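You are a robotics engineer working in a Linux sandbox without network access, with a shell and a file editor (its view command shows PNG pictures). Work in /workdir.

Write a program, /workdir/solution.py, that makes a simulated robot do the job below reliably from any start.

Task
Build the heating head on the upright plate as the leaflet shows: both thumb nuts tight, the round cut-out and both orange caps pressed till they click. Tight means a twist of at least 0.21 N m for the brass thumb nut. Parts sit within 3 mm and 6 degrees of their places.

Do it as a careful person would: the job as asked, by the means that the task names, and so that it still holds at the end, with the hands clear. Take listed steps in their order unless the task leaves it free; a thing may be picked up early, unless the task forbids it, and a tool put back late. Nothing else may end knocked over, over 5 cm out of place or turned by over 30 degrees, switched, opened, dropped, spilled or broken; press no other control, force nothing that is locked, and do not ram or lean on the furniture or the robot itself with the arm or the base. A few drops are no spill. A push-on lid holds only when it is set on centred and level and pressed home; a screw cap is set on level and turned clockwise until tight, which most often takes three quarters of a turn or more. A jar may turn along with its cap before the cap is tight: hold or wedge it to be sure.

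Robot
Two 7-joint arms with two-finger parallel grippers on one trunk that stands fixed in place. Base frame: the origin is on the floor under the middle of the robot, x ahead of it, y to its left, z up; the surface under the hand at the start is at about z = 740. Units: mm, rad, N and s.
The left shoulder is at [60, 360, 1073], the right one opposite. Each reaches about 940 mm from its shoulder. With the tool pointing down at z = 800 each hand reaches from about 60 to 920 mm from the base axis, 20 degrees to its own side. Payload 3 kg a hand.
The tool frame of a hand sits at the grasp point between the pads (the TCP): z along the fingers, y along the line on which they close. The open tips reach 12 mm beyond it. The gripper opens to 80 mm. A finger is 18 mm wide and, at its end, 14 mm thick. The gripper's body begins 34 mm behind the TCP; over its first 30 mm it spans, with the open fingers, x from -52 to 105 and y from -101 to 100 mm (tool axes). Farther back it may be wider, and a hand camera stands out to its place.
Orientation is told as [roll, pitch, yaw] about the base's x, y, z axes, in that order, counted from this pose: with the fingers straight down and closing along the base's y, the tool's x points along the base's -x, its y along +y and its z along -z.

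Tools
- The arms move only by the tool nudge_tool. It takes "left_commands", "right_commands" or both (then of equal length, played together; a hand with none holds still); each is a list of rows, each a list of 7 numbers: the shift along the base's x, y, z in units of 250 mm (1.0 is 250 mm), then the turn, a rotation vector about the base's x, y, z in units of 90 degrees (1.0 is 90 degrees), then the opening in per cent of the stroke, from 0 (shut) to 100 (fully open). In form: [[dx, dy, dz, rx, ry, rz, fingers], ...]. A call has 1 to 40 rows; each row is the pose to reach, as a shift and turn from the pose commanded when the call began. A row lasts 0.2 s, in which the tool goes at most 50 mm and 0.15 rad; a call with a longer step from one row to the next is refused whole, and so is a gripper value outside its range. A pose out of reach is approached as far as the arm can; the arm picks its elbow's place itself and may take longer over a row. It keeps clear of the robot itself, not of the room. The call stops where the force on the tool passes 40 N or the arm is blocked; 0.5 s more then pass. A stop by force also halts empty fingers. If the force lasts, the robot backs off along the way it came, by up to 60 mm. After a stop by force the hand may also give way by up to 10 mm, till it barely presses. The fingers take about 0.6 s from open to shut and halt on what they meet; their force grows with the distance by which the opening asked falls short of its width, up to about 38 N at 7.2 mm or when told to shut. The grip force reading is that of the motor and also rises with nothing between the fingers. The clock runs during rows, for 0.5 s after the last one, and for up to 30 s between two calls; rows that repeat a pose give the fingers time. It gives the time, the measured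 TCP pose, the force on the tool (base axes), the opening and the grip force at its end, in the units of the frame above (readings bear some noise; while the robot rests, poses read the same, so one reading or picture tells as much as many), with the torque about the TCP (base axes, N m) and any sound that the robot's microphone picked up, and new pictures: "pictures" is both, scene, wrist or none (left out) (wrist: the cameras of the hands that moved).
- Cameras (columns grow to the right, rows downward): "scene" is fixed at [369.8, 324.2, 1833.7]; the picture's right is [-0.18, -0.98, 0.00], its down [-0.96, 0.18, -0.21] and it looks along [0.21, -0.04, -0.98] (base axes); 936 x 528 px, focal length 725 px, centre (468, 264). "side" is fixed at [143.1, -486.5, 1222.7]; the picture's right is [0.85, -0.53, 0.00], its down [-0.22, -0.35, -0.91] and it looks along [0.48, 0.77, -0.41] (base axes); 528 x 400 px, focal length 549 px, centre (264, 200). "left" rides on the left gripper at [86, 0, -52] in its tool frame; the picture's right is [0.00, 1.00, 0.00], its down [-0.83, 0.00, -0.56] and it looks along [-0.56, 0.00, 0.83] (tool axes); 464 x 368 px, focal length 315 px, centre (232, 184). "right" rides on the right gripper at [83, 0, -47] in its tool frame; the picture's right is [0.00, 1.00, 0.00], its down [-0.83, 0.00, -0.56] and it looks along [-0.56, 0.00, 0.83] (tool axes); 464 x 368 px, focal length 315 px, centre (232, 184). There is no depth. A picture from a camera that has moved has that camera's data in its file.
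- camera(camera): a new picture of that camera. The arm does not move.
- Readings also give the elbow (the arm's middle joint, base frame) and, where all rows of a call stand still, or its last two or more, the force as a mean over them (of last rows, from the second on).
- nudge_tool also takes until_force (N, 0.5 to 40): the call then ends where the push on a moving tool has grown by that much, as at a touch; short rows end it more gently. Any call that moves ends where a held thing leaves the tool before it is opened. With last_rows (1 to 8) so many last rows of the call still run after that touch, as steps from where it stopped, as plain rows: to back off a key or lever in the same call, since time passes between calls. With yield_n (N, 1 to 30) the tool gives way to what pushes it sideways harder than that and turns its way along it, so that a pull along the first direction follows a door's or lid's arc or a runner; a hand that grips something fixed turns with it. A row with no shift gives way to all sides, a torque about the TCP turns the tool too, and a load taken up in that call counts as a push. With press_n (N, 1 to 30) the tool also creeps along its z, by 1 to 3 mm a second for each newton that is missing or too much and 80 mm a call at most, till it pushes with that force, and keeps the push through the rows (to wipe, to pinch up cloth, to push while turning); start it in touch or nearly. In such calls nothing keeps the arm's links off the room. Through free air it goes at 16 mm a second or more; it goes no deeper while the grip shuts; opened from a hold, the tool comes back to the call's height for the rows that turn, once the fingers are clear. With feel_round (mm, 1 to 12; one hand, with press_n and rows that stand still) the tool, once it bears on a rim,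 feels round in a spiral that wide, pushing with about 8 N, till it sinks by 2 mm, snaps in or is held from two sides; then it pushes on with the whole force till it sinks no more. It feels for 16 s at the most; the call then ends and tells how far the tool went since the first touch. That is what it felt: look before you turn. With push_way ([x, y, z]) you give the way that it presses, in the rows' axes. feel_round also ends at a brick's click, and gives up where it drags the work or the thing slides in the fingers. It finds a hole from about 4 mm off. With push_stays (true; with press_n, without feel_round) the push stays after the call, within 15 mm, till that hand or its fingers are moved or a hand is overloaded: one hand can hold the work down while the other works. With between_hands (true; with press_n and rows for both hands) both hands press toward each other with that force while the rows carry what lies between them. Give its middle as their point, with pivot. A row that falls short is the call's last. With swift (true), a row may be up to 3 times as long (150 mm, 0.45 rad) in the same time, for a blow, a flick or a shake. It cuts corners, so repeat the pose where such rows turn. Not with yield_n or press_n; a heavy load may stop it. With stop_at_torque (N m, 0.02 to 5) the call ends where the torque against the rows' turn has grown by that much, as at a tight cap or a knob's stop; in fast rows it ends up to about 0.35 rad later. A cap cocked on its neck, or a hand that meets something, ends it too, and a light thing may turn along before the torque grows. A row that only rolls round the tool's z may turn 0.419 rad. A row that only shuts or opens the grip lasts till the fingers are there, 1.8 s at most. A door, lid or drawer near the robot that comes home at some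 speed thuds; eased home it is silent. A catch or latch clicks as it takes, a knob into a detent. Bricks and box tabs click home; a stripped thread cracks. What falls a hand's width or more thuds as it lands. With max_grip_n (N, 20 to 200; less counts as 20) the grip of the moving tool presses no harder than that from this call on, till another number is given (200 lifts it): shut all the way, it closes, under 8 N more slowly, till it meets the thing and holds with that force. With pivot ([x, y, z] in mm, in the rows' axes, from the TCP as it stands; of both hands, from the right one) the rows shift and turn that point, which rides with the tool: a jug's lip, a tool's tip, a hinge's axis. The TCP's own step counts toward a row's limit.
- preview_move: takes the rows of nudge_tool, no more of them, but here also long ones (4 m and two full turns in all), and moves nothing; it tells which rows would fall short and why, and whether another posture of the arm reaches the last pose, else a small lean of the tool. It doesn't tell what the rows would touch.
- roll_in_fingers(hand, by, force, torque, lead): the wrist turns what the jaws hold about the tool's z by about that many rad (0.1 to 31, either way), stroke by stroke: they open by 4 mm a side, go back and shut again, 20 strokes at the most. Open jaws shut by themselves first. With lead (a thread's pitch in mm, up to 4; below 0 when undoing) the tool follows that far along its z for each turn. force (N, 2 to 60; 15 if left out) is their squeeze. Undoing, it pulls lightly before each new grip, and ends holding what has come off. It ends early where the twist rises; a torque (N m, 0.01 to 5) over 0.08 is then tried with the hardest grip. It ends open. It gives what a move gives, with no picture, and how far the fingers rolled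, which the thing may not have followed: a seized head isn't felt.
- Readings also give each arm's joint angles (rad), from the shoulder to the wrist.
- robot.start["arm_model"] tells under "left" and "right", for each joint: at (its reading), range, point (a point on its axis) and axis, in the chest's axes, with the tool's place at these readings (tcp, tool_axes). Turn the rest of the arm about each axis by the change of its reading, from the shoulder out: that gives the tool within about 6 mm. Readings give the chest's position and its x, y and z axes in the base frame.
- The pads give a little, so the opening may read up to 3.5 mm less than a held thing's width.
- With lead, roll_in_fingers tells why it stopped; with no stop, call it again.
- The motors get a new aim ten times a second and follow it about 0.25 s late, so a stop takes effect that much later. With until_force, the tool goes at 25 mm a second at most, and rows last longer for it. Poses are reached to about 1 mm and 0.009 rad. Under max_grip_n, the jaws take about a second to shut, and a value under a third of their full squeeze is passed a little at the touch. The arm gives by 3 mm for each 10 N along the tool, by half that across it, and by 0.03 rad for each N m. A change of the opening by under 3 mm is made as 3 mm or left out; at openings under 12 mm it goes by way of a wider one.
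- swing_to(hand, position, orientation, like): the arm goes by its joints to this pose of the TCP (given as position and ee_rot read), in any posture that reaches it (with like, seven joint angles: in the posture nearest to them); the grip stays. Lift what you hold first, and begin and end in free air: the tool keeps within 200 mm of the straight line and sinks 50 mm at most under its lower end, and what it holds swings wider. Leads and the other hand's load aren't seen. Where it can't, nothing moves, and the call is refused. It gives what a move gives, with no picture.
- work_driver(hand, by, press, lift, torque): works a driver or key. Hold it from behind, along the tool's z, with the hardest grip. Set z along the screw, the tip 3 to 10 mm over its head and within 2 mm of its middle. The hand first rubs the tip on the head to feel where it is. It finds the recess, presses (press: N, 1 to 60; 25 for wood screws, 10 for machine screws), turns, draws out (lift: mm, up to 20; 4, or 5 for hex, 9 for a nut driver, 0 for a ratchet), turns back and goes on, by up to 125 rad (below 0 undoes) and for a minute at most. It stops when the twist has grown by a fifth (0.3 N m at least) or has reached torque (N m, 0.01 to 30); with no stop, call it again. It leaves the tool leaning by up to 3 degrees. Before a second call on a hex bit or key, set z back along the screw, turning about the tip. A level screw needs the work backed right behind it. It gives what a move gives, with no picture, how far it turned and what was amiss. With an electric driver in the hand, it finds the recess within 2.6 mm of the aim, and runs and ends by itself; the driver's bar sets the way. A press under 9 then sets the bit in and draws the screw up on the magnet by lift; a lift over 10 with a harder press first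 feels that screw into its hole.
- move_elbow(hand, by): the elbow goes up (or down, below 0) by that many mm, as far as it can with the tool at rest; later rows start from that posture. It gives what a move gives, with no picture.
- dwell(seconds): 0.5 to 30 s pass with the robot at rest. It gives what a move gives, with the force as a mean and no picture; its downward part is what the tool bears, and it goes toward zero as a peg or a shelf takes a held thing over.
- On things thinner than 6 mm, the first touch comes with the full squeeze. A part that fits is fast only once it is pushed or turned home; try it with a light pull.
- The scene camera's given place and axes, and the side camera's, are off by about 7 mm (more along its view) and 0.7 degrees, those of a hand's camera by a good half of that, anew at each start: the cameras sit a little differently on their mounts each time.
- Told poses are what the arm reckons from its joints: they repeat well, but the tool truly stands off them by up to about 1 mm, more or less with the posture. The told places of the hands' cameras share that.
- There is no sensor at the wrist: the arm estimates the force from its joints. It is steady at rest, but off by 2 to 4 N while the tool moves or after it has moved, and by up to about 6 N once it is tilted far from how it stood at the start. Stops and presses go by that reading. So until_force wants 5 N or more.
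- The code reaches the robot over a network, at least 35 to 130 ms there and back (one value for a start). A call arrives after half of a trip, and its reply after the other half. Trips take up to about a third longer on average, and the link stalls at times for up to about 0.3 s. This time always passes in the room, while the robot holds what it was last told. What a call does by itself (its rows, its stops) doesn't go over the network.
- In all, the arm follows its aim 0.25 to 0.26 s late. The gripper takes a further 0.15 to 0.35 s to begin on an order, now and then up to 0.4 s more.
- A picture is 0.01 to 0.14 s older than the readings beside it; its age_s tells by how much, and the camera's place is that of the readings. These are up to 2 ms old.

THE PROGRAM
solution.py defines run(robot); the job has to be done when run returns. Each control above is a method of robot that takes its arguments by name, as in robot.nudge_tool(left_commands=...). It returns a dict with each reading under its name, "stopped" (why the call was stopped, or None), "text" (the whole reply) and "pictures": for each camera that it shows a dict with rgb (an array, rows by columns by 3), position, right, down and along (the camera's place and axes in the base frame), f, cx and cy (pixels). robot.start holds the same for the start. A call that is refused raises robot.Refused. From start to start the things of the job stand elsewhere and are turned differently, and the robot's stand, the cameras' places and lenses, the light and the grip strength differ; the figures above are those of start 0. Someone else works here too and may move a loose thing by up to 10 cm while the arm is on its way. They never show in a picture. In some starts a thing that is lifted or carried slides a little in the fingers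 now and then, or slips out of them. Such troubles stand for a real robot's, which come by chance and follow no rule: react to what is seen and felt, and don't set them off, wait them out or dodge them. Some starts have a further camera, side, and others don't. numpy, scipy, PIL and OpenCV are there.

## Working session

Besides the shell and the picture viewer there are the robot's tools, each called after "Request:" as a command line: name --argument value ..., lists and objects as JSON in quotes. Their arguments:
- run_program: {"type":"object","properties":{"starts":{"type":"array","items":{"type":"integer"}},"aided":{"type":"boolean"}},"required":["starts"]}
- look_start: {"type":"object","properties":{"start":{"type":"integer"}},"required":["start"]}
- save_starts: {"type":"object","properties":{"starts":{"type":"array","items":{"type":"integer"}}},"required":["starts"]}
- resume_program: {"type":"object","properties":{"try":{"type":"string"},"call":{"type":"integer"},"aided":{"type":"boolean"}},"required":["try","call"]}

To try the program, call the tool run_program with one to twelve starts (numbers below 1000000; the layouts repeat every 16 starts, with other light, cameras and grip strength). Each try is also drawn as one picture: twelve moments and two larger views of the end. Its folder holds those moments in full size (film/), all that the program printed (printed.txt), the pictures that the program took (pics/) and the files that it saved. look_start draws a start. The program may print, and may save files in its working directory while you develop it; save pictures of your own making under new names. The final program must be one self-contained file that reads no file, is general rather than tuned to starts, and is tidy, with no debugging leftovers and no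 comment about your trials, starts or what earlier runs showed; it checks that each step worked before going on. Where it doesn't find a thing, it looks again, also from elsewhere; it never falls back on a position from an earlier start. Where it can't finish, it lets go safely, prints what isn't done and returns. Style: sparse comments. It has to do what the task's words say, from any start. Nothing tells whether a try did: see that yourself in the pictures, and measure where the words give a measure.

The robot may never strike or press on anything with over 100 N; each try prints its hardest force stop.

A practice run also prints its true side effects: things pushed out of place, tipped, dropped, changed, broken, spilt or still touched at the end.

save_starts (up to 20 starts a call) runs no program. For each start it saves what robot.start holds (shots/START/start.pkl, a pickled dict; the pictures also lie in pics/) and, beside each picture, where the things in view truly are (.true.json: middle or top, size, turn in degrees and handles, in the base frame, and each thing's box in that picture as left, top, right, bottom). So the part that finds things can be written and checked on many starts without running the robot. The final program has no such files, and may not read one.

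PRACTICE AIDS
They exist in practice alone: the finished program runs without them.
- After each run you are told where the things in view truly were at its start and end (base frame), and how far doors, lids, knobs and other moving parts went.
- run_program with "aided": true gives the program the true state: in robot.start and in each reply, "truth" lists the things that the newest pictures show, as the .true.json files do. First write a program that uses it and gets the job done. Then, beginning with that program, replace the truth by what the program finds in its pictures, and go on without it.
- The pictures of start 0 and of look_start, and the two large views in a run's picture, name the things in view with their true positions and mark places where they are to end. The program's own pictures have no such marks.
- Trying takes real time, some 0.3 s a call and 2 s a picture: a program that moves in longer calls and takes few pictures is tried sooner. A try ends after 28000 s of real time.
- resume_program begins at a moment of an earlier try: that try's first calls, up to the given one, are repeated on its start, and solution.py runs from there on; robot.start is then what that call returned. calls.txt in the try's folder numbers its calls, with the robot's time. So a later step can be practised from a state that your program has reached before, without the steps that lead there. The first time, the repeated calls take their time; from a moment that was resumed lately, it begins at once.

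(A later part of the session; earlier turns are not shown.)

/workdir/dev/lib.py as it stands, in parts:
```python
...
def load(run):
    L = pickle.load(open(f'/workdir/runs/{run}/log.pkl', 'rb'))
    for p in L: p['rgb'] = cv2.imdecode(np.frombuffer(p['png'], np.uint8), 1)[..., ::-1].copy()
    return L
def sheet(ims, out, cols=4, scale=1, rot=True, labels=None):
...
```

```bash
cd /workdir; ls; wc -l src/* dev/*; cat src/a_shapes.py
```

```text
dev
lib0.py
mont.py
pics
runs
shots
solution.py
src
start0
v
    295 src/a_shapes.py
      0 dev/__pycache__
     48 dev/ba.py
     79 dev/dims.py
     42 dev/geo.py
     60 dev/lib.py
     25 dev/ovl.py
     16 dev/t1.py
     15 dev/t2.py
    580 total
"""Builds the heating head on the upright plate with the left arm.

A small segmentation network labels the hand camera's pictures, shape models are fitted to
those labels, and each part is picked and placed along collision-checked moves.
Units are mm, rad and N; a pose is a 4x4 matrix in the base frame.
"""
import base64
import itertools
import lzma

import cv2
import numpy as np
from scipy import ndimage
from scipy.spatial.transform import Rotation

cv2.setNumThreads(1)

# ---------------------------------------------------------------- poses

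X, Y, Z = np.eye(3)
DEG = np.pi / 180


def pose(position=(0, 0, 0), rotation=None):
    result = np.eye(4)
    result[:3, 3] = position
    if rotation is not None:
        result[:3, :3] = rotation
    return result


def shift(x=0.0, y=0.0, z=0.0):
    return pose((x, y, z))


def spin(vector):
    return cv2.Rodrigues(np.asarray(vector, float))[0]


def turn(axis, angle):
    return pose(rotation=spin(np.multiply(axis, angle)))


def rotvec(matrix):
    return Rotation.from_matrix(matrix[:3, :3]).as_rotvec()


def inverse(frame):
    back = frame[:3, :3].T
    return pose(-back @ frame[:3, 3], back)


def apply(frame, points):
    return np.asarray(points) @ frame[:3, :3].T + frame[:3, 3]


def norm(vector):
    return float(np.linalg.norm(vector))


def unit(vector):
    return np.asarray(vector, float) / max(norm(vector), 1e-9)


def angle_between(a, b):
    return float(np.arccos(np.clip(unit(a) @ unit(b), -1, 1)))


def wrap(angle):
    return (angle + np.pi) % (2 * np.pi) - np.pi


def heading(vector):
    return float(np.arctan2(vector[1], vector[0]))


# ---------------------------------------------------------------- shapes

CLASSES = ("background rubber base plate rod wood tube link sensor bead spacer shield pad "
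           "flange tag washer nut cutout bush cap leaflet clutter").split()
SIDE, FACE, MARK = range(3)
STUD, WELL, PIN = 56.0, 37.0, 19.0


class Mesh:
    """Triangles, each labelled with a class and with the kind of surface that it is."""

    def __init__(self, triangles, labels):
        self.triangles = np.asarray(triangles, float).reshape(-1, 3, 3)
        self.labels = np.broadcast_to(labels, len(self.triangles))

    def __add__(self, other):
        return join([self, other])

    def at(self, frame):
        return Mesh(apply(frame, self.triangles), self.labels)


def join(meshes):
    return Mesh(np.concatenate([m.triangles for m in meshes]), np.concatenate([m.labels for m in meshes]))


def label(name, kind):
    return CLASSES.index(name) * 3 + kind


def band(lower, upper, name, kind):
    """The surface between two closed loops that run counterclockwise about z."""
    lower_next, upper_next = np.roll(lower, -1, 0), np.roll(upper, -1, 0)
    triangles = np.concatenate([np.stack([lower, lower_next, upper_next], 1),
                                np.stack([lower, upper_next, upper], 1)])
    area = np.cross(triangles[:, 1] - triangles[:, 0], triangles[:, 2] - triangles[:, 0])
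    return Mesh(triangles[np.abs(area).sum(1) > 1e-6], label(name, kind))


def loop(outline, z):
    return np.column_stack([outline, np.full(len(outline), z)])


def circle(radius, count=24):
    angles = np.arange(count) * 2 * np.pi / count
    return np.column_stack([np.cos(angles), np.sin(angles)]) * radius * (1.006 if count == 24 else 1)


def rectangle(x, y, corner=0.0):
    signs = np.array([(1, 1), (-1, 1), (-1, -1), (1, -1)])
    if not corner:
        return signs * (x, y)
    angles = (np.arange(4)[:, None] + np.linspace(0, 1, 5)) * np.pi / 2
    arcs = np.stack([np.cos(angles), np.sin(angles)], -1) * corner
    return (arcs + signs[:, None] * (x - corner, y - corner)).reshape(-1, 2)


def lid(outline, z, name, kind, up=True):
    rim, centre = loop(outline, z), loop(outline * 0 + outline.mean(0), z)
    return band(rim, centre, name, kind) if up else band(centre, rim, name, kind)


def prism(outline, low, high, name, ends=FACE):
    return (band(loop(outline, low), loop(outline, high), name, SIDE)
            + lid(outline, high, name, ends) + lid(outline, low, name, ends, False))


def lathe(name, profile, marks=(), count=24):
    """A turned shape from (radius, z) points; marks are the numbers of its marked segments."""
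    return join([band(loop(circle(r0, count), z0), loop(circle(r1, count), z1), name,
                      MARK if i in marks else FACE if z0 == z1 else SIDE)
                 for i, ((r0, z0), (r1, z1)) in enumerate(zip(profile, profile[1:]))])


def sleeve(name, radius, height, bore, chamfer):
    return lathe(name, [(0, 0), (bore, 0), (radius - chamfer, 0), (radius, chamfer), (radius, height - chamfer),
                        (radius - chamfer, height), (bore, height), (0, height)], (0, 6))


def openings(name, holes, low, high):
    return join([lid(circle(radius) + (0, y), z, name, MARK, up)
                 for y, radius in holes for z, up in ((high + 0.05, True), (low - 0.05, False)) if np.isfinite(z)])


def four_holes(outer, inner):
    return [(-STUD, outer), (-PIN, inner), (PIN, inner), (STUD, outer)]


def rod(radius, low, high, tip):
    return lathe("rod", [(radius, low), (radius, high - tip), (radius - 0.5 * tip, high), (0, high + 0.01)], count=12)


def element_mesh():
    angles = np.linspace(0, np.pi, 9)
    spokes = np.column_stack([0 * angles, -np.cos(angles), -np.sin(angles)])
    spokes = np.vstack([spokes[:1], spokes, spokes[-1:]])
    centres = spokes * PIN + (0, 0, PIN + 3.7)
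    centres[[0, -1], 2] = 62
    section = circle(3.7, 12)
    rings = [c + section[:, :1] * X - section[:, 1:] * s for c, s in zip(centres, spokes)]
    pieces = [band(b, a, "tube", SIDE) for a, b in zip(rings, rings[1:])]
    for y in (-PIN, PIN):
        pieces += [lid(section + (0, y), 62, "tube", SIDE), rod(2, 62, 120, 2.5).at(shift(y=y))]
    return join(pieces)


def tag_mesh():
    ring = circle(8)
    blade = np.vstack([ring[18:], ring[:7], [(-18, 8), (-18, -8)]])
    return (prism(blade, 0, 2, "tag") + openings("tag", [(0, 3.4)], 0, 2)
            + prism(rectangle(5, 6, 2.5), -38, -18, "tag", SIDE).at(shift(z=5) @ turn(Y, 90 * DEG)))


def plate_mesh():
    """The origin lies in the middle of the top; the red dot faces -x and lies towards +y."""
    dot = lid(circle(6.5), 0, "plate", MARK).at(shift(-11.05, WELL, -13) @ turn(Y, -90 * DEG))
    return join([prism(rectangle(11, 69), -80, 0, "plate"), dot,
                 openings("plate", [(-WELL, 3.6), (WELL, 4.1)], -np.inf, 0),
                 lid(rectangle(4.3, 24, 3), 0.05, "plate", MARK),
                 rod(2.9, 0, 48, 1.2).at(shift(y=STUD)), rod(2.9, 0, 48, 1.2).at(shift(y=-STUD)),
                 prism(rectangle(20, 78), -102, -78, "plate"), prism(rectangle(42, 95), -112, -102, "base")])


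BOARD_PEGS = [(-28, y, 2.2, 13) for y in (-66, -22, 22, 66)] + [(26, y, 5, 21) for y in (-50, 50)] + [(8, 50, 5, 16)]


def board_mesh():
    pieces = [prism(rectangle(48, 84), 0, 8, "wood")]
    pieces += [prism(circle(2.2, 8) + (x, y), 8, top, "rod", SIDE) for x, y, _, top in BOARD_PEGS[:6]]
    pieces += [prism(circle(5, 12) + (x, y), 8, 16, "wood", SIDE) for x, y, _, _ in BOARD_PEGS[4:6]]
    return join(pieces + [prism(rectangle(4, 5) + BOARD_PEGS[6][:2], 8, 16, "wood", SIDE)])


def rack_mesh():
    holes = openings("wood", [(-62, 4.8), (-22, 4.8), (22, 3.8), (62, 3.4)], -np.inf, 33).at(shift(-29))
    return prism(rectangle(48, 80), 0, 33, "wood") + holes + lid(rectangle(4.5, 24) + (29, 0), 33.05, "wood", MARK)


LEAFLET_LEAN, LEAFLET_WIDTH, LEAFLET_HEIGHT = 56 * DEG, 430.0, 304.0

MESHES = {
    "plate": plate_mesh(), "rack": rack_mesh(), "board": board_mesh(),
    "leaflet": prism(rectangle(LEAFLET_HEIGHT / 2, LEAFLET_WIDTH / 2), -2, 0, "leaflet", SIDE).at(
        turn(Y, -LEAFLET_LEAN) @ shift(LEAFLET_HEIGHT / 2)),
    "element": element_mesh(), "tag": tag_mesh(),
    "link": lathe("link", [(0, 0), (3.4, 0.01), (3.4, 21), (6.5, 21.01), (6.5, 36.2), (5.7, 37), (0, 37)]),
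    "sensor": lathe("sensor", [(0, 0), (2.2, 0.01), (3, 1), (3, 30)])
    + lathe("sensor", [(0, 30), (6.5, 30.01), (6.5, 42), (5.5, 43), (0, 43.01)], count=6)
    + lathe("sensor", [(4, 43), (4, 45.3), (3.4, 46), (0, 46)], (0, 1, 2)),
    "bead": sleeve("bead", 7.5, 13, 3.5, 0.7),
    "spacer": sleeve("spacer", 8, 18, 4.5, 0.7),
    "washer": sleeve("washer", 8, 2, 3.4, 0.3),
    "nut": lathe("nut", [(0, 0), (3.7, 0), (7, 0), (7, 5), (13.3, 5), (14, 5.7), (14, 14.3), (13.3, 15),
                         (3.7, 15), (0, 15)], (0, 8)),
    "cutout": lathe("cutout", [(0, 0), (7.2, 0), (8, 0.8), (8, 6), (8, 16.3), (7.3, 17), (2.7, 17), (2.7, 20),
                               (0, 20.01)], (1, 2)),
    "bush": lathe("bush", [(0, 0), (3, 0), (4.5, 0), (4.5, 7), (7.5, 7), (7.5, 18.3), (6.8, 19), (3.4, 19),
                           (0, 19)], (0, 7)),
    "cap": lathe("cap", [(0, 0), (3.2, 0), (6.5, 0), (6.5, 14), (4.7, 16), (0, 16)], (0,)),
    "shield": prism(rectangle(26.5, 74), 10, 12, "shield") + openings("shield", four_holes(3.5, 5.5), 10, 12)
    + join([prism(rectangle(1, 74) + (x, 0), 0, 10, "shield", SIDE) for x in (-25.5, 25.5)]),
    "pad": prism(rectangle(22, 72, 3), 0, 10, "pad") + openings("pad", four_holes(3.5, 5.5), 0, 10),
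    "flange": prism(rectangle(25, 74, 6), 0, 11, "flange") + openings("flange", four_holes(3.4, 5), 0, 11)
    + openings("flange", [(0, 8.3)], -np.inf, 11)
    + join([prism(rectangle(21, 1) + (0, y), 11, 13, "flange", SIDE) for y in (-66.5, -45.5, 45.5, 66.5)]),
}


def finger_mesh():
    """The finger on the +y side of the tool frame, with the jaws shut."""
    across = turn(X, -90 * DEG)
    rubber = prism(rectangle(9, 9.2, 2.5) + (0, -2.9), 0, 7.6, "rubber", SIDE).at(across)
    tip = prism(rectangle(8.7, 9.2, 2.5) + (0, -2.9), 7.6, 12, "background", SIDE).at(across)
    knee, root = rectangle(8.7, 2.5) + (0, 10.1), rectangle(10.5, 4.5) + (0, 21)
    return rubber + tip + band(loop(root, -26), loop(knee, -6.3), "background", SIDE)


FINGER = finger_mesh()


def fingers(width):
    one = FINGER.at(shift(y=width / 2))
    return one + one.at(turn(Z, np.pi))


def expand(counts):
    """For runs of the given lengths: each item's run and its place in that run."""
    owner = np.repeat(np.arange(len(counts)), counts)
    return owner, np.arange(len(owner)) - (np.cumsum(counts) - counts)[owner]


def rasterize(triangles, focal, centre, size):
    """Per pixel, the number of the nearest triangle (-1 for none) and its inverse depth."""
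    width, height = size
    ids = np.flatnonzero(triangles[:, :, 2].min(1) > 5)
    near = 1 / triangles[ids, :, 2]
    u = triangles[ids, :, 0] * near * focal + centre[0]
    v = triangles[ids, :, 1] * near * focal + centre[1]
    a, b = np.roll(v, 1, 1) - np.roll(v, -1, 1), np.roll(u, -1, 1) - np.roll(u, 1, 1)
    c = np.roll(u, 1, 1) * np.roll(v, -1, 1) - np.roll(u, -1, 1) * np.roll(v, 1, 1)
    area = c.sum(1)
    top, bottom = np.ceil(v.min(1)).clip(0, height), np.floor(v.max(1)).clip(-1, height - 1)
    keep = (area > 1e-6) & (bottom >= top) & (u.max(1) >= 0) & (u.min(1) < width)
    ids, near, a, b, c, area, top, bottom = (item[keep] for item in (ids, near, a, b, c, area, top, bottom))
    owner, row = expand((bottom - top + 1).astype(int))
    y = top[owner] + row
    slope, offset = a[owner], b[owner] * y[:, None] + c[owner]
    cut = -offset / np.where(np.abs(slope) > 1e-9, slope, 1)
    left = np.ceil(np.where(slope > 1e-9, cut, 0).max(1)).clip(0, width)
    right = np.floor(np.where(slope < -1e-9, cut, width).min(1)).clip(-1, width - 1)
    weight = (near / area[:, None])[owner] * 2.0 ** 30
    step = (slope * weight).sum(1)
    first = step * left + (offset * weight).sum(1)
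    span, column = expand((right - left + 1).clip(0).astype(int))
    keys = (first[span] + step[span] * column).astype(np.int64) << 20 | (ids[owner] + 1)[span]
    buffer = np.zeros(width * height, np.int64)
    np.maximum.at(buffer, (y * width + left).astype(int)[span] + column, keys)
    buffer = buffer.reshape(height, width)
    return (buffer & 0xFFFFF) - 1, (buffer >> 20) / 2.0 ** 30wc: dev/__pycache__: Is a directory
```

```bash
cd /workdir; cat dev/lib.py; cat dev/geo.py; cat dev/ovl.py; cat solution.py; ls runs* tries* 2>/dev/null | head -50
```

```text
import os, sys, time, pickle
import numpy as np, cv2
from scipy.spatial.transform import Rotation as Rot
R0 = np.diag([-1.0, 1.0, -1.0])
def toolR(rpy): return Rot.from_euler('xyz', rpy).as_matrix() @ R0
CAM = np.array([86.5, 0, -51.0])
ALONG = np.array([-0.562, 0, 0.827])
LOG = []
class Arm:
    def __init__(s, robot, side):
        s.r, s.side = robot, side
        s.p = np.array(robot.start[side+'_position']); s.R = toolR(robot.start[side+'_ee_rot']); s.g = robot.start[side+'_width']/0.8
        s.o = robot.start
    def go(s, p=None, R=None, g=None, hold=0, step=45, verbose=False, **kw):
        p = s.p if p is None else np.array(p, float); R = s.R if R is None else R; g = s.g if g is None else g
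        d = p - s.p; rv = Rot.from_matrix(R @ s.R.T).as_rotvec()
        n = int(max(1, np.ceil(np.linalg.norm(d)/step), np.ceil(np.linalg.norm(rv)/0.14)))
        rows = [list(d*(i/n)/250) + list(rv*(i/n)/(np.pi/2)) + [g] for i in list(range(1, n+1))+[n]*hold]
        t=time.time()
        o = s.r.nudge_tool(**{s.side+'_commands': rows}, **kw)
        s.p, s.R, s.g, s.o = p, R, g, o
        if o['stopped'] or np.linalg.norm(o[s.side+'_position']-p)>2.5 or Rot.from_matrix(toolR(o[s.side+'_ee_rot'])@R.T).magnitude()>.02:
            print('  resync', np.round(p), o[s.side+'_position'], o['text'][:150].split('\nt:')[0] if not o['text'].startswith('t:') else '')
            s.p = np.array(o[s.side+'_position']); s.R = toolR(o[s.side+'_ee_rot'])
        if o['stopped'] or verbose:
            print(np.round(p,1), o[s.side+'_position'], o[s.side+'_ee_rot'], o[s.side+'_wrist_force'], o[s.side+'_width'], o['stopped'], o['t'], len(rows), round(time.time()-t,2))
        return o
    def snap(s, name):
        t=time.time()
        o = s.r.camera(camera=s.side)
        pic = dict(o['pictures'][s.side])
        ok, png = cv2.imencode('.png', pic.pop('rgb')[..., ::-1]); pic['png'] = png.tobytes()
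        pic.update(name=name, side=s.side, cmd=(s.p.copy(), s.R.copy()), reading={k:v for k,v in o.items() if k not in('pictures','text')}, last={k:v for k,v in s.o.items() if k not in('pictures','text')})
        LOG.append(pic)
        return time.time()-t
    def view(s, target, dist, yaw, tilt=0.0):
        R = Rot.from_euler('z', np.radians(yaw)).as_matrix() @ toolR([0, np.radians(tilt), 0])
        return np.array(target, float) - R @ (ALONG*dist + CAM), R
    def hop(s, p, R, z=960):
        if np.linalg.norm(p[:2]-s.p[:2]) > 5 or not np.allclose(R, s.R, atol=.05):
            if s.p[2] < z: s.go([s.p[0], s.p[1], z])
            a = Rot.from_matrix(s.R @ R0).as_euler('ZYX')[0]; b = Rot.from_matrix(R @ R0).as_euler('ZYX')[0]
            if a > 2.1: a -= 2*np.pi
            if b > 2.1: b -= 2*np.pi
            if abs(a-b) > 2.5: s.go(None, toolR([0, 0, (a+b)/2]))
            s.go([p[0], p[1], max(z, p[2])], R)
        return s.go(p, R, hold=1)
def dump(): pickle.dump(LOG, open('log.pkl', 'wb'))
def load(run):
    L = pickle.load(open(f'/workdir/runs/{run}/log.pkl', 'rb'))
    for p in L: p['rgb'] = cv2.imdecode(np.frombuffer(p['png'], np.uint8), 1)[..., ::-1].copy()
    return L
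def sheet(ims, out, cols=4, scale=1, rot=True, labels=None):
    ims = [cv2.resize(np.ascontiguousarray(i[::-1, ::-1] if rot else i), None, fx=scale, fy=scale, interpolation=cv2.INTER_CUBIC) for i in ims]
    h = max(i.shape[0] for i in ims); w = max(i.shape[1] for i in ims)
    M = np.zeros((h*((len(ims)+cols-1)//cols), w*min(cols, len(ims)), 3), np.uint8)
    for k, i in enumerate(ims):
        if labels: cv2.putText(i, str(labels[k]), (3, i.shape[0]-5), 0, .45, (255, 0, 255), 1, cv2.LINE_AA)
        M[k//cols*h:k//cols*h+i.shape[0], k%cols*w:k%cols*w+i.shape[1]] = i
    cv2.imwrite(out, M[..., ::-1])
from ba import *
E0=np.array([-0.9,-2.5,-2.6,0.03,-0.97,-0.5])
def prep(L,e=E0,off=(-0.3,0.07,1.5)):
    for p in L:
        P,R=corr(*pose(p),e); p['P']=P+off; p['R']=R
    return {p['name']:p for p in L}
def ray(p,u,v): 
    d=p['R']@np.array([(u-231.5)/p['f'],(v-183.5)/p['f'],1]); return d/np.linalg.norm(d)
def proj(p,X):
    q=(np.asarray(X)-p['P'])@p['R']; return q[...,:2]/q[...,2:]*p['f']+[231.5,183.5]
def tile(u,v): return 463-u%464,367-v%368
def tri(V,*obs):
    A=np.zeros((3,3));b=np.zeros(3)
    for n,u,v in obs:
        p=V[n]; d=ray(p,*tile(u,v)); M=np.eye(3)-np.outer(d,d); A+=M;b+=M@p['P']
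    return np.round(np.linalg.solve(A,b),1)
def onz(V,n,u,v,z):
    p=V[n]; d=ray(p,*tile(u,v)); return np.round(p['P']+d*(z-p['P'][2])/d[2],1)
def onx(V,n,u,v,x):
    p=V[n]; d=ray(p,*tile(u,v)); return np.round(p['P']+d*(x-p['P'][0])/d[0],1)
V=prep(load('005_start0')+load('007_start0')[11:])
if __name__=='__main__':
    a,b,c='plate0_0_170','plate-180_0_190','plate0_-20_200'
    hl=tri(V,(a,617,138),(b,1695,943)); print('holes',hl,tri(V,(a,747,139),(b,1562,943))); z=hl[2]
    print('slot',onz(V,a,640,138,z),onz(V,a,723,138,z),onz(V,a,680,133,z),onz(V,a,680,144,z))
    print('top',onz(V,a,558,152,z),onz(V,a,808,155,z),onz(V,b,1504,927,z),onz(V,b,1501,961,z))
    print('tips',tri(V,(a,803,67),(b,1501,886)),tri(V,('plate0_0_200',114,87),(b,1762,886)))
    print('base',onz(V,a,561,266,750),onz(V,a,807,267,750),onz(V,b,1500,1063,750),onz(V,b,1752,1063,750), tri(V,(a,807,267),('plate90_0_210',664,714)))
    print('rivets',tri(V,(a,574,257),(c,1504,286)),tri(V,(a,795,258),(c,1716,287)),tri(V,(b,1514,1051),('plate90_0_210',768,701)))
    print('holder',tri(V,(a,574,228),(c,1509,247)),tri(V,(a,794,229),(c,1719,247)),tri(V,(a,582,246),(c,1514,272)),tri(V,(b,1503,1016),('plate90_0_210',755,680)))
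    print('dot',tri(V,(a,619,168),(c,1557,176)),'side holes',tri(V,(a,617,204),(c,1551,221)),tri(V,(a,749,205),(c,1673,222)))
    print('label',onz(V,a,637,254,750),onz(V,a,731,268,750))
    r,r2='rack0_0_190','rack0_-25_190'
    q=tri(V,(r,485,983),(r2,934,971)); print('rack',q,tri(V,(r,773,984),(r2,1240,972)),onz(V,r,537,870,q[2]),onz(V,r,755,870,q[2]))
    print('rack holes',[onz(V,r,*u,q[2]) for u in((527,955),(596,955),(610,891),(677,891),(612,882),(549,880),(740,881))])
    print('el',tri(V,(r,607,845),(r2,1078,868)),tri(V,(r,669,845),(r2,1134,868)),tri(V,(r,584,752),(r2,1071,780)),tri(V,(r,664,752),(r2,1132,780)))
    d,d2,d3='board0_30_130','board0_0_140','board90_0_150'
    print('board',[onz(V,d,*u,748) for u in((499,322),(897,324),(888,102),(700,131))])
    for o in (((d,537,278),(d2,59,264)),((d,645,279),(d2,178,265)),((d,863,279),(d2,412,264)),((d,572,142),(d2,123,140)),((d,827,143),(d2,347,141)),((d,562,179),(d2,109,172)),((d,587,196),(d2,131,186)),((d,728,214),(d2,264,208)),((d,733,310),(d2,277,294))): print(tri(V,*o))
    print(onz(V,d,755,279,756))
    s='spacer0_-10_105'
    print('leaflet', tri(V,(s,894,624),('plate0_0_200',373,120)), tri(V,('shield-90_0_180',1482,220),('plate0_0_200',21,102)))
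import sys; sys.path.insert(0,'/workdir/src')
from geo import *
from geo import pose as campose
from a_shapes import *
def overlay(p,mesh,Xc,half,size=440,gam=1,name=''):
    """zoomed crop around world point with label edges"""
    uv=proj(p,Xc); z=(np.array(Xc)-p['P'])@p['R'][:,2]; k=size/(2*half*p['f']/z)
    M=np.array([[k,0,size/2-k*uv[0]],[0,k,size/2-k*uv[1]]])
    im=cv2.warpAffine(p['rgb'],M,(size,size),flags=cv2.INTER_CUBIC)
    im=(255*(im/255.)**gam).astype('u1')
    idx,_=rasterize((mesh.triangles-p['P'])@p['R'],p['f']*k,M@[231.5,183.5,1],(size,size))
    lab=np.where(idx>=0,mesh.labels[idx]+1,0)
    e=np.zeros(lab.shape,bool); e[1:]|=lab[1:]!=lab[:-1]; e[:,1:]|=lab[:,1:]!=lab[:,:-1]
    yy,xx=np.mgrid[:size,:size]; e&=((xx//3+yy//3)%2==0)
    im[e]=(0,255,0); im=np.ascontiguousarray(im[::-1,::-1])
    cv2.putText(im,f'{name or p["name"]} {size/2/half:.1f}px/mm',(2,12),0,.4,(255,0,255),1,cv2.LINE_AA)
    return im
def at(n,x,y,z,yaw=0): return MESHES[n].at(shift(x,y,z)@turn(Z,yaw*DEG))
if __name__=='__main__':
    S=join([at('plate',655.1,300.5,852.5),at('rack',603,525.5,740),at('board',602,75.8,740),at('element',632,525,744),at('bush',574,463,766),at('bush',574,503,766),
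      at('pad',571,252,740,5),at('flange',744,29,740,-50),at('shield',722,548,740,-1),at('leaflet',804.5,336.5,741,-3.4),at('tag',600,63.7,748,3),at('washer',632,38,748)])
    C=[('plate0_0_170',[655,300,820],110),('plate-180_0_190',[655,300,820],110),('plate90_25_200',[655,300,820],110),('plate-90_0_210',[655,300,820],110),
       ('plate0_25_180',[655,325,852],50),('rack0_0_190',[603,525,800],110),('board0_0_140',[602,76,750],100),('link0_-25_150',[880,336,850],260),
       ('flange0_0_140',[744,29,750],85),('shield-180_20_200',[722,548,750],85),('pad0_0_200',[571,252,750],85),('el-180_0_180',[603,525,800],110)]
    sheet([overlay(V[n],S,x,h,gam=.5 if 'flan' in n else 1) for n,x,h in C],'../v/a.png',cols=4,rot=False)
import sys; sys.path.insert(0,'/workdir/dev')
from lib import *
def run(robot):
    L = Arm(robot, 'left'); Rr = Arm(robot,'right')
    Rr.go([450,-200,1100])
    T=np.array([500,130,980.])
    L.go(T, toolR([0,0,0]))
    for dist,tz,yaws in ((330,60,(0,45,90,-45,-90,-135,-180)),(185,0,(-180,-90,0,90))):
        p,R=Rr.view(T+[0,0,tz],dist,70,-56)
        if dist<300: p,R=Rr.view(T+[0,0,tz],dist+30,70,-56); L.go(g=30,hold=2)
        Rr.go(p,R,hold=1,verbose=True)
        for y in yaws:
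            L.go(T,toolR([0,0,np.radians(y-20)]),hold=1,verbose=True); Rr.o=L.o; Rr.snap(f'hand{y}')
    L.go(T,toolR([0,0,0]))
    Rr.go(Rr.p+[0,-100,0])
    # close-ups of the remaining parts
    L.go(g=100)
    for name,P,views in (('cap',[714,417,746],((-90,0,150),(-180,10,150),(-135,20,150))),
                         ('shield',[722,548,748],((-90,0,180),(-180,20,200))),
                         ('spacer',[758,261,750],((0,-10,105),(90,0,105))),
                         ('bush',[574,463,780],((0,0,120),(0,-20,120))),
                         ('el',[632,525,830],((0,-10,160),(-90,0,190),(-180,0,180))),
                         ):
        for yaw,tilt,d in views:
            p,R=L.view(P,d,yaw,tilt)
            if name in('cap','shield'): p[2]=max(p[2],890)
            if name=='spacer': p[2]=max(p[2],885)
            L.hop(p,R,z=930); L.snap(f'{name}{yaw}_{tilt}_{d}')
    dump()
runs:
002_start0
003_start0
004_start5
005_start0
006_start1
006_start10
006_start3
006_start6
006_start8
006_start9
007_start0
```

View /workdir/start0/pics/000_scene.png

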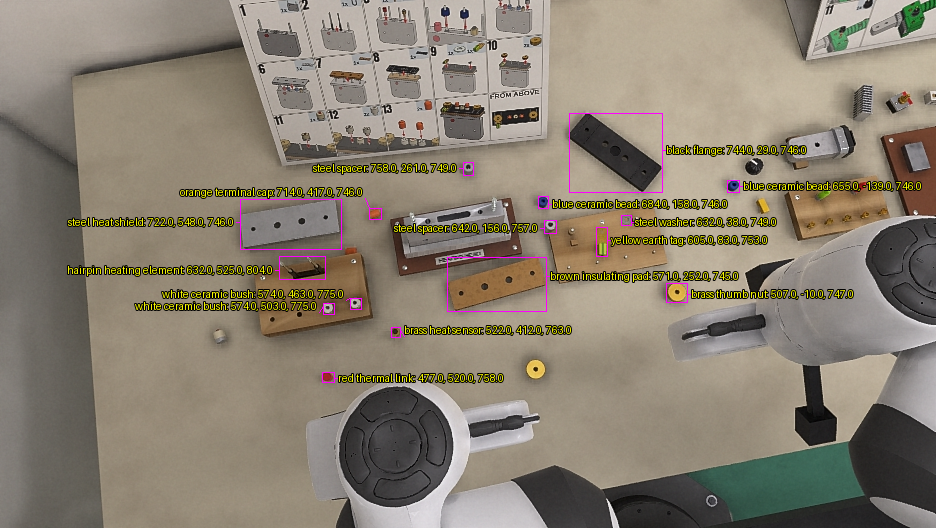

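```bash
cd /workdir; ls v; ls shots/0 shots/0/pics; cat shots/0/pics/000_scene.true.json | head -c 3500; cat dev/ba.py
```

```text
a.png
b.png
c.png
m0.png
m1.png
m2.png
m3.png
shots/0:
pics
start.pkl

shots/0/pics:
000_left.json
000_left.png
000_left.true.json
000_right.json
000_right.png
000_right.true.json
000_scene.json
000_scene.png
000_scene.true.json
000_side.json
000_side.png
000_side.true.json
{"time_s": 0.0, "things": [{"name": "hairpin heating element", "centre": [632.0, 525.0, 804.0], "size": [46.0, 8.0, 120.0], "yaw": -90.0, "tilt": 0, "foot_top_z": [744.0, 864.0], "box": [279, 256, 325, 279]}, {"name": "brass heat sensor", "centre": [522.0, 412.0, 763.0], "size": [13.0, 13.0, 46.0], "yaw": 21.0, "tilt": 0, "foot_top_z": [740.0, 786.0], "box": [391, 327, 400, 337]}, {"name": "red thermal link", "centre": [477.0, 520.0, 758.0], "size": [13.0, 13.0, 37.0], "yaw": 118.0, "tilt": 0, "foot_top_z": [740.0, 777.0], "box": [322, 372, 334, 382]}, {"name": "blue ceramic bead", "centre": [684.0, 158.0, 746.0], "size": [15.0, 15.0, 13.0], "yaw": -140.0, "tilt": 0, "foot_top_z": [740.0, 753.0], "box": [538, 196, 548, 208]}, {"name": "steel spacer", "centre": [758.0, 261.0, 749.0], "size": [16.0, 16.0, 18.0], "yaw": -62.0, "tilt": 0, "foot_top_z": [740.0, 758.0], "box": [463, 162, 473, 175]}, {"name": "white ceramic bush", "centre": [574.0, 503.0, 775.0], "size": [15.0, 15.0, 19.0], "yaw": -90.0, "tilt": 0, "foot_top_z": [766.0, 785.0], "box": [323, 303, 334, 314]}, {"name": "blue ceramic bead", "centre": [655.0, -139.0, 746.0], "size": [15.0, 15.0, 13.0], "yaw": -8.0, "tilt": 0, "foot_top_z": [740.0, 753.0], "box": [727, 180, 739, 192]}, {"name": "steel spacer", "centre": [642.0, 156.0, 757.0], "size": [16.0, 16.0, 18.0], "yaw": 92.0, "tilt": 0, "foot_top_z": [748.0, 766.0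], "box": [544, 220, 556, 233]}, {"name": "white ceramic bush", "centre": [574.0, 463.0, 775.0], "size": [15.0, 15.0, 19.0], "yaw": -90.0, "tilt": 0, "foot_top_z": [766.0, 785.0], "box": [350, 298, 361, 309]}, {"name": "steel heat shield", "centre": [722.0, 548.0, 746.0], "size": [148.0, 53.0, 12.0], "yaw": -91.0, "tilt": 0, "foot_top_z": [740.0, 752.0], "box": [240, 199, 341, 249]}, {"name": "brown insulating pad", "centre": [571.0, 252.0, 745.0], "size": [144.0, 44.0, 10.0], "yaw": 95.0, "tilt": 0, "foot_top_z": [740.0, 750.0], "box": [447, 257, 546, 311]}, {"name": "black flange", "centre": [744.0, 29.0, 746.0], "size": [148.0, 50.0, 13.0], "yaw": 40.0, "tilt": 0, "foot_top_z": [740.0, 753.0], "box": [569, 113, 662, 192]}, {"name": "yellow earth tag", "centre": [605.0, 83.0, 753.0], "size": [16.0, 46.0, 10.0], "yaw": -102.0, "tilt": 0, "foot_top_z": [748.0, 758.0], "box": [596, 227, 607, 256]}, {"name": "steel washer", "centre": [632.0, 38.0, 749.0], "size": [16.0, 15.0, 2.0], "yaw": -94.0, "tilt": 0, "foot_top_z": [748.0, 750.0], "box": [621, 215, 631, 225]}, {"name": "brass thumb nut", "centre": [507.0, -10.0, 747.0], "size": [28.0, 28.0, 15.0], "yaw": -165.0, "tilt": 0, "foot_top_z": [740.0, 755.0], "box": [666, 283, 687, 302]}, {"name": "orange terminal cap", "centre": [714.0, 417.0, 746.0], "size": [13.0, 13.0, 16.0], "yaw": -75.0, "tilt": 90, "foot_top_z": [740.0, 753.0], "box": [369, 208, 381, 219]}]}import sys,glob,json; sys.path.insert(0,'/workdir/dev')
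from lib import *
from scipy.optimize import least_squares
def pose(p): return np.array(p['position'],float), Rot.from_matrix(np.array([p['right'],p['down'],p['along']]).T).as_matrix()
def corr(P,R,e): return P+R@e[:3], R@Rot.from_rotvec(e[3:6]/100).as_matrix()
def matches(L):
    sift=cv2.SIFT_create(contrastThreshold=0.02); F=[]
    for p in L:
        m=np.full((368,464),255,np.uint8); m[255:,:140]=0; m[255:,320:]=0
        g=cv2.cvtColor(p['rgb'],cv2.COLOR_RGB2GRAY)
        k,d=sift.detectAndCompute(g,m); F.append((np.array([q.pt for q in k])-0.25,d))
    bf=cv2.BFMatcher(); M=[]
    for i in range(len(L)):
        for j in range(i):
            if F[i][1] is None or F[j][1] is None or len(F[j][1])<3: continue
            if np.linalg.norm(np.array(L[i]['position'])-L[j]['position'])<20: continue
            mm=[a for a,b in bf.knnMatch(F[i][1],F[j][1],k=2) if a.distance<.65*b.distance]
            M+= [(i,j,*F[i][0][a.queryIdx],*F[j][0][a.trainIdx]) for a in mm]
    return np.array(M)
def solve(L,M,free=(0,1,2,3,4,5),verbose=True,x0=None):
    PR=[pose(p) for p in L]; I=M[:,0].astype(int); J=M[:,1].astype(int)
    def res(x,sel):
        e=np.zeros(10) if x0 is None else np.array(x0,float); e[list(free)]=x
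        C=[corr(P,R,e) for P,R in PR]; P=np.array([c[0] for c in C]); R=np.array([c[1] for c in C])
        f=314.7+e[6]
        def ray(uv,k):
            q=(uv-[231.5+e[8],183.5+e[9]])/f; q=q*(1+e[7]*(q**2).sum(1,keepdims=True))
            d=np.einsum('nij,nj->ni',R[k],np.c_[q,np.ones(len(q))]); return d/np.linalg.norm(d,axis=1,keepdims=True)
        a=ray(M[sel,2:4],I[sel]); b=ray(M[sel,4:6],J[sel]); t=P[I[sel]]-P[J[sel]]; t/=np.linalg.norm(t,axis=1,keepdims=True)
        na=np.cross(t,a); nb=np.cross(t,b)
        return f*(na*b).sum(1)/np.sqrt((na**2).sum(1)+(nb**2).sum(1))
    x=np.zeros(len(free)); al=np.ones(len(M),bool)
    for th in (15,6,3,2):
        sel=np.abs(res(x,al))<th
        r=least_squares(res,x,args=(sel,),loss='soft_l1',f_scale=.4); x=r.x
    if verbose: print(sel.sum(),len(M),np.round(x,3),'med',np.median(np.abs(r.fun)).round(3), 'sd',np.round(np.sqrt(np.diag(np.linalg.inv(r.jac.T@r.jac)))*.4,3))
    return x
def loadpics(run,cam='left'):
    out=[]
    for f in sorted(glob.glob(f'/workdir/runs/{run}/pics/*_{cam}.png')):
        p=json.load(open(f[:-4]+'.json')); p['rgb']=cv2.imread(f)[...,::-1].copy(); p['name']=f[-12:]; out.append(p)
    return out
if __name__=='__main__':
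    L=load('005_start0')[7:]+loadpics('002_start0')+loadpics('003_start0')[1:13]
    M=matches(L)
    solve(L,M); solve(L,M,(0,1,2,3,4,5,6,7)); solve(L,M,tuple(range(10)))
    for s in (1,3,6,8,9,10):
        L=load(f'006_start{s}'); solve(L,matches(L))
```

```bash
cd /workdir/dev; cat > /tmp/s1.py <<'E'
import sys; sys.path.insert(0,'/workdir/dev')
from lib import *
L=load('005_start0')+load('007_start0')[11:]
print([p['name'] for p in L])
sel=[p for p in L if not p['name'].startswith('fing')]
sheet([p['rgb'] for p in sel[:16]],'/workdir/v/a.png',cols=4,labels=[p['name'] for p in sel[:16]])
sheet([p['rgb'] for p in sel[16:32]],'/workdir/v/b.png',cols=4,labels=[p['name'] for p in sel[16:32]])
E
python3 /tmp/s1.py
```

```text
['fing100', 'fing80', 'fing60', 'fing40', 'fing20', 'fing10', 'fing0', 'plate0_0_200', 'plate0_0_170', 'plate0_25_180', 'plate0_-20_200', 'plate45_0_190', 'plate90_0_210', 'plate90_25_200', 'plate-45_0_190', 'plate-90_0_210', 'plate-90_25_200', 'plate-135_0_200', 'plate-180_0_190', 'plate-180_30_190', 'board0_0_140', 'board0_30_130', 'board0_30_200', 'board90_0_150', 'flange0_0_140', 'flange0_25_150', 'nut0_0_105', 'nut0_30_105', 'nut0_-25_130', 'bead0_0_105', 'bead0_30_105', 'bead0_-25_130', 'pad0_0_200', 'link0_0_130', 'link0_-25_150', 'sensor0_0_130', 'sensor0_-25_150', 'cutout0_0_110', 'cutout0_30_110', 'cutout-90_0_110', 'cutout-180_0_110', 'rack0_0_190', 'rack0_-25_190', 'shield-90_0_230', 'shield-180_30_220', 'cap-90_0_150', 'cap-180_10_150', 'cap-135_20_150', 'shield-90_0_180', 'shield-180_20_200', 'spacer0_-10_105', 'spacer90_0_105', 'bush0_0_120', 'bush0_-20_120', 'el0_-10_160', 'el-90_0_190', 'el-180_0_180']
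```

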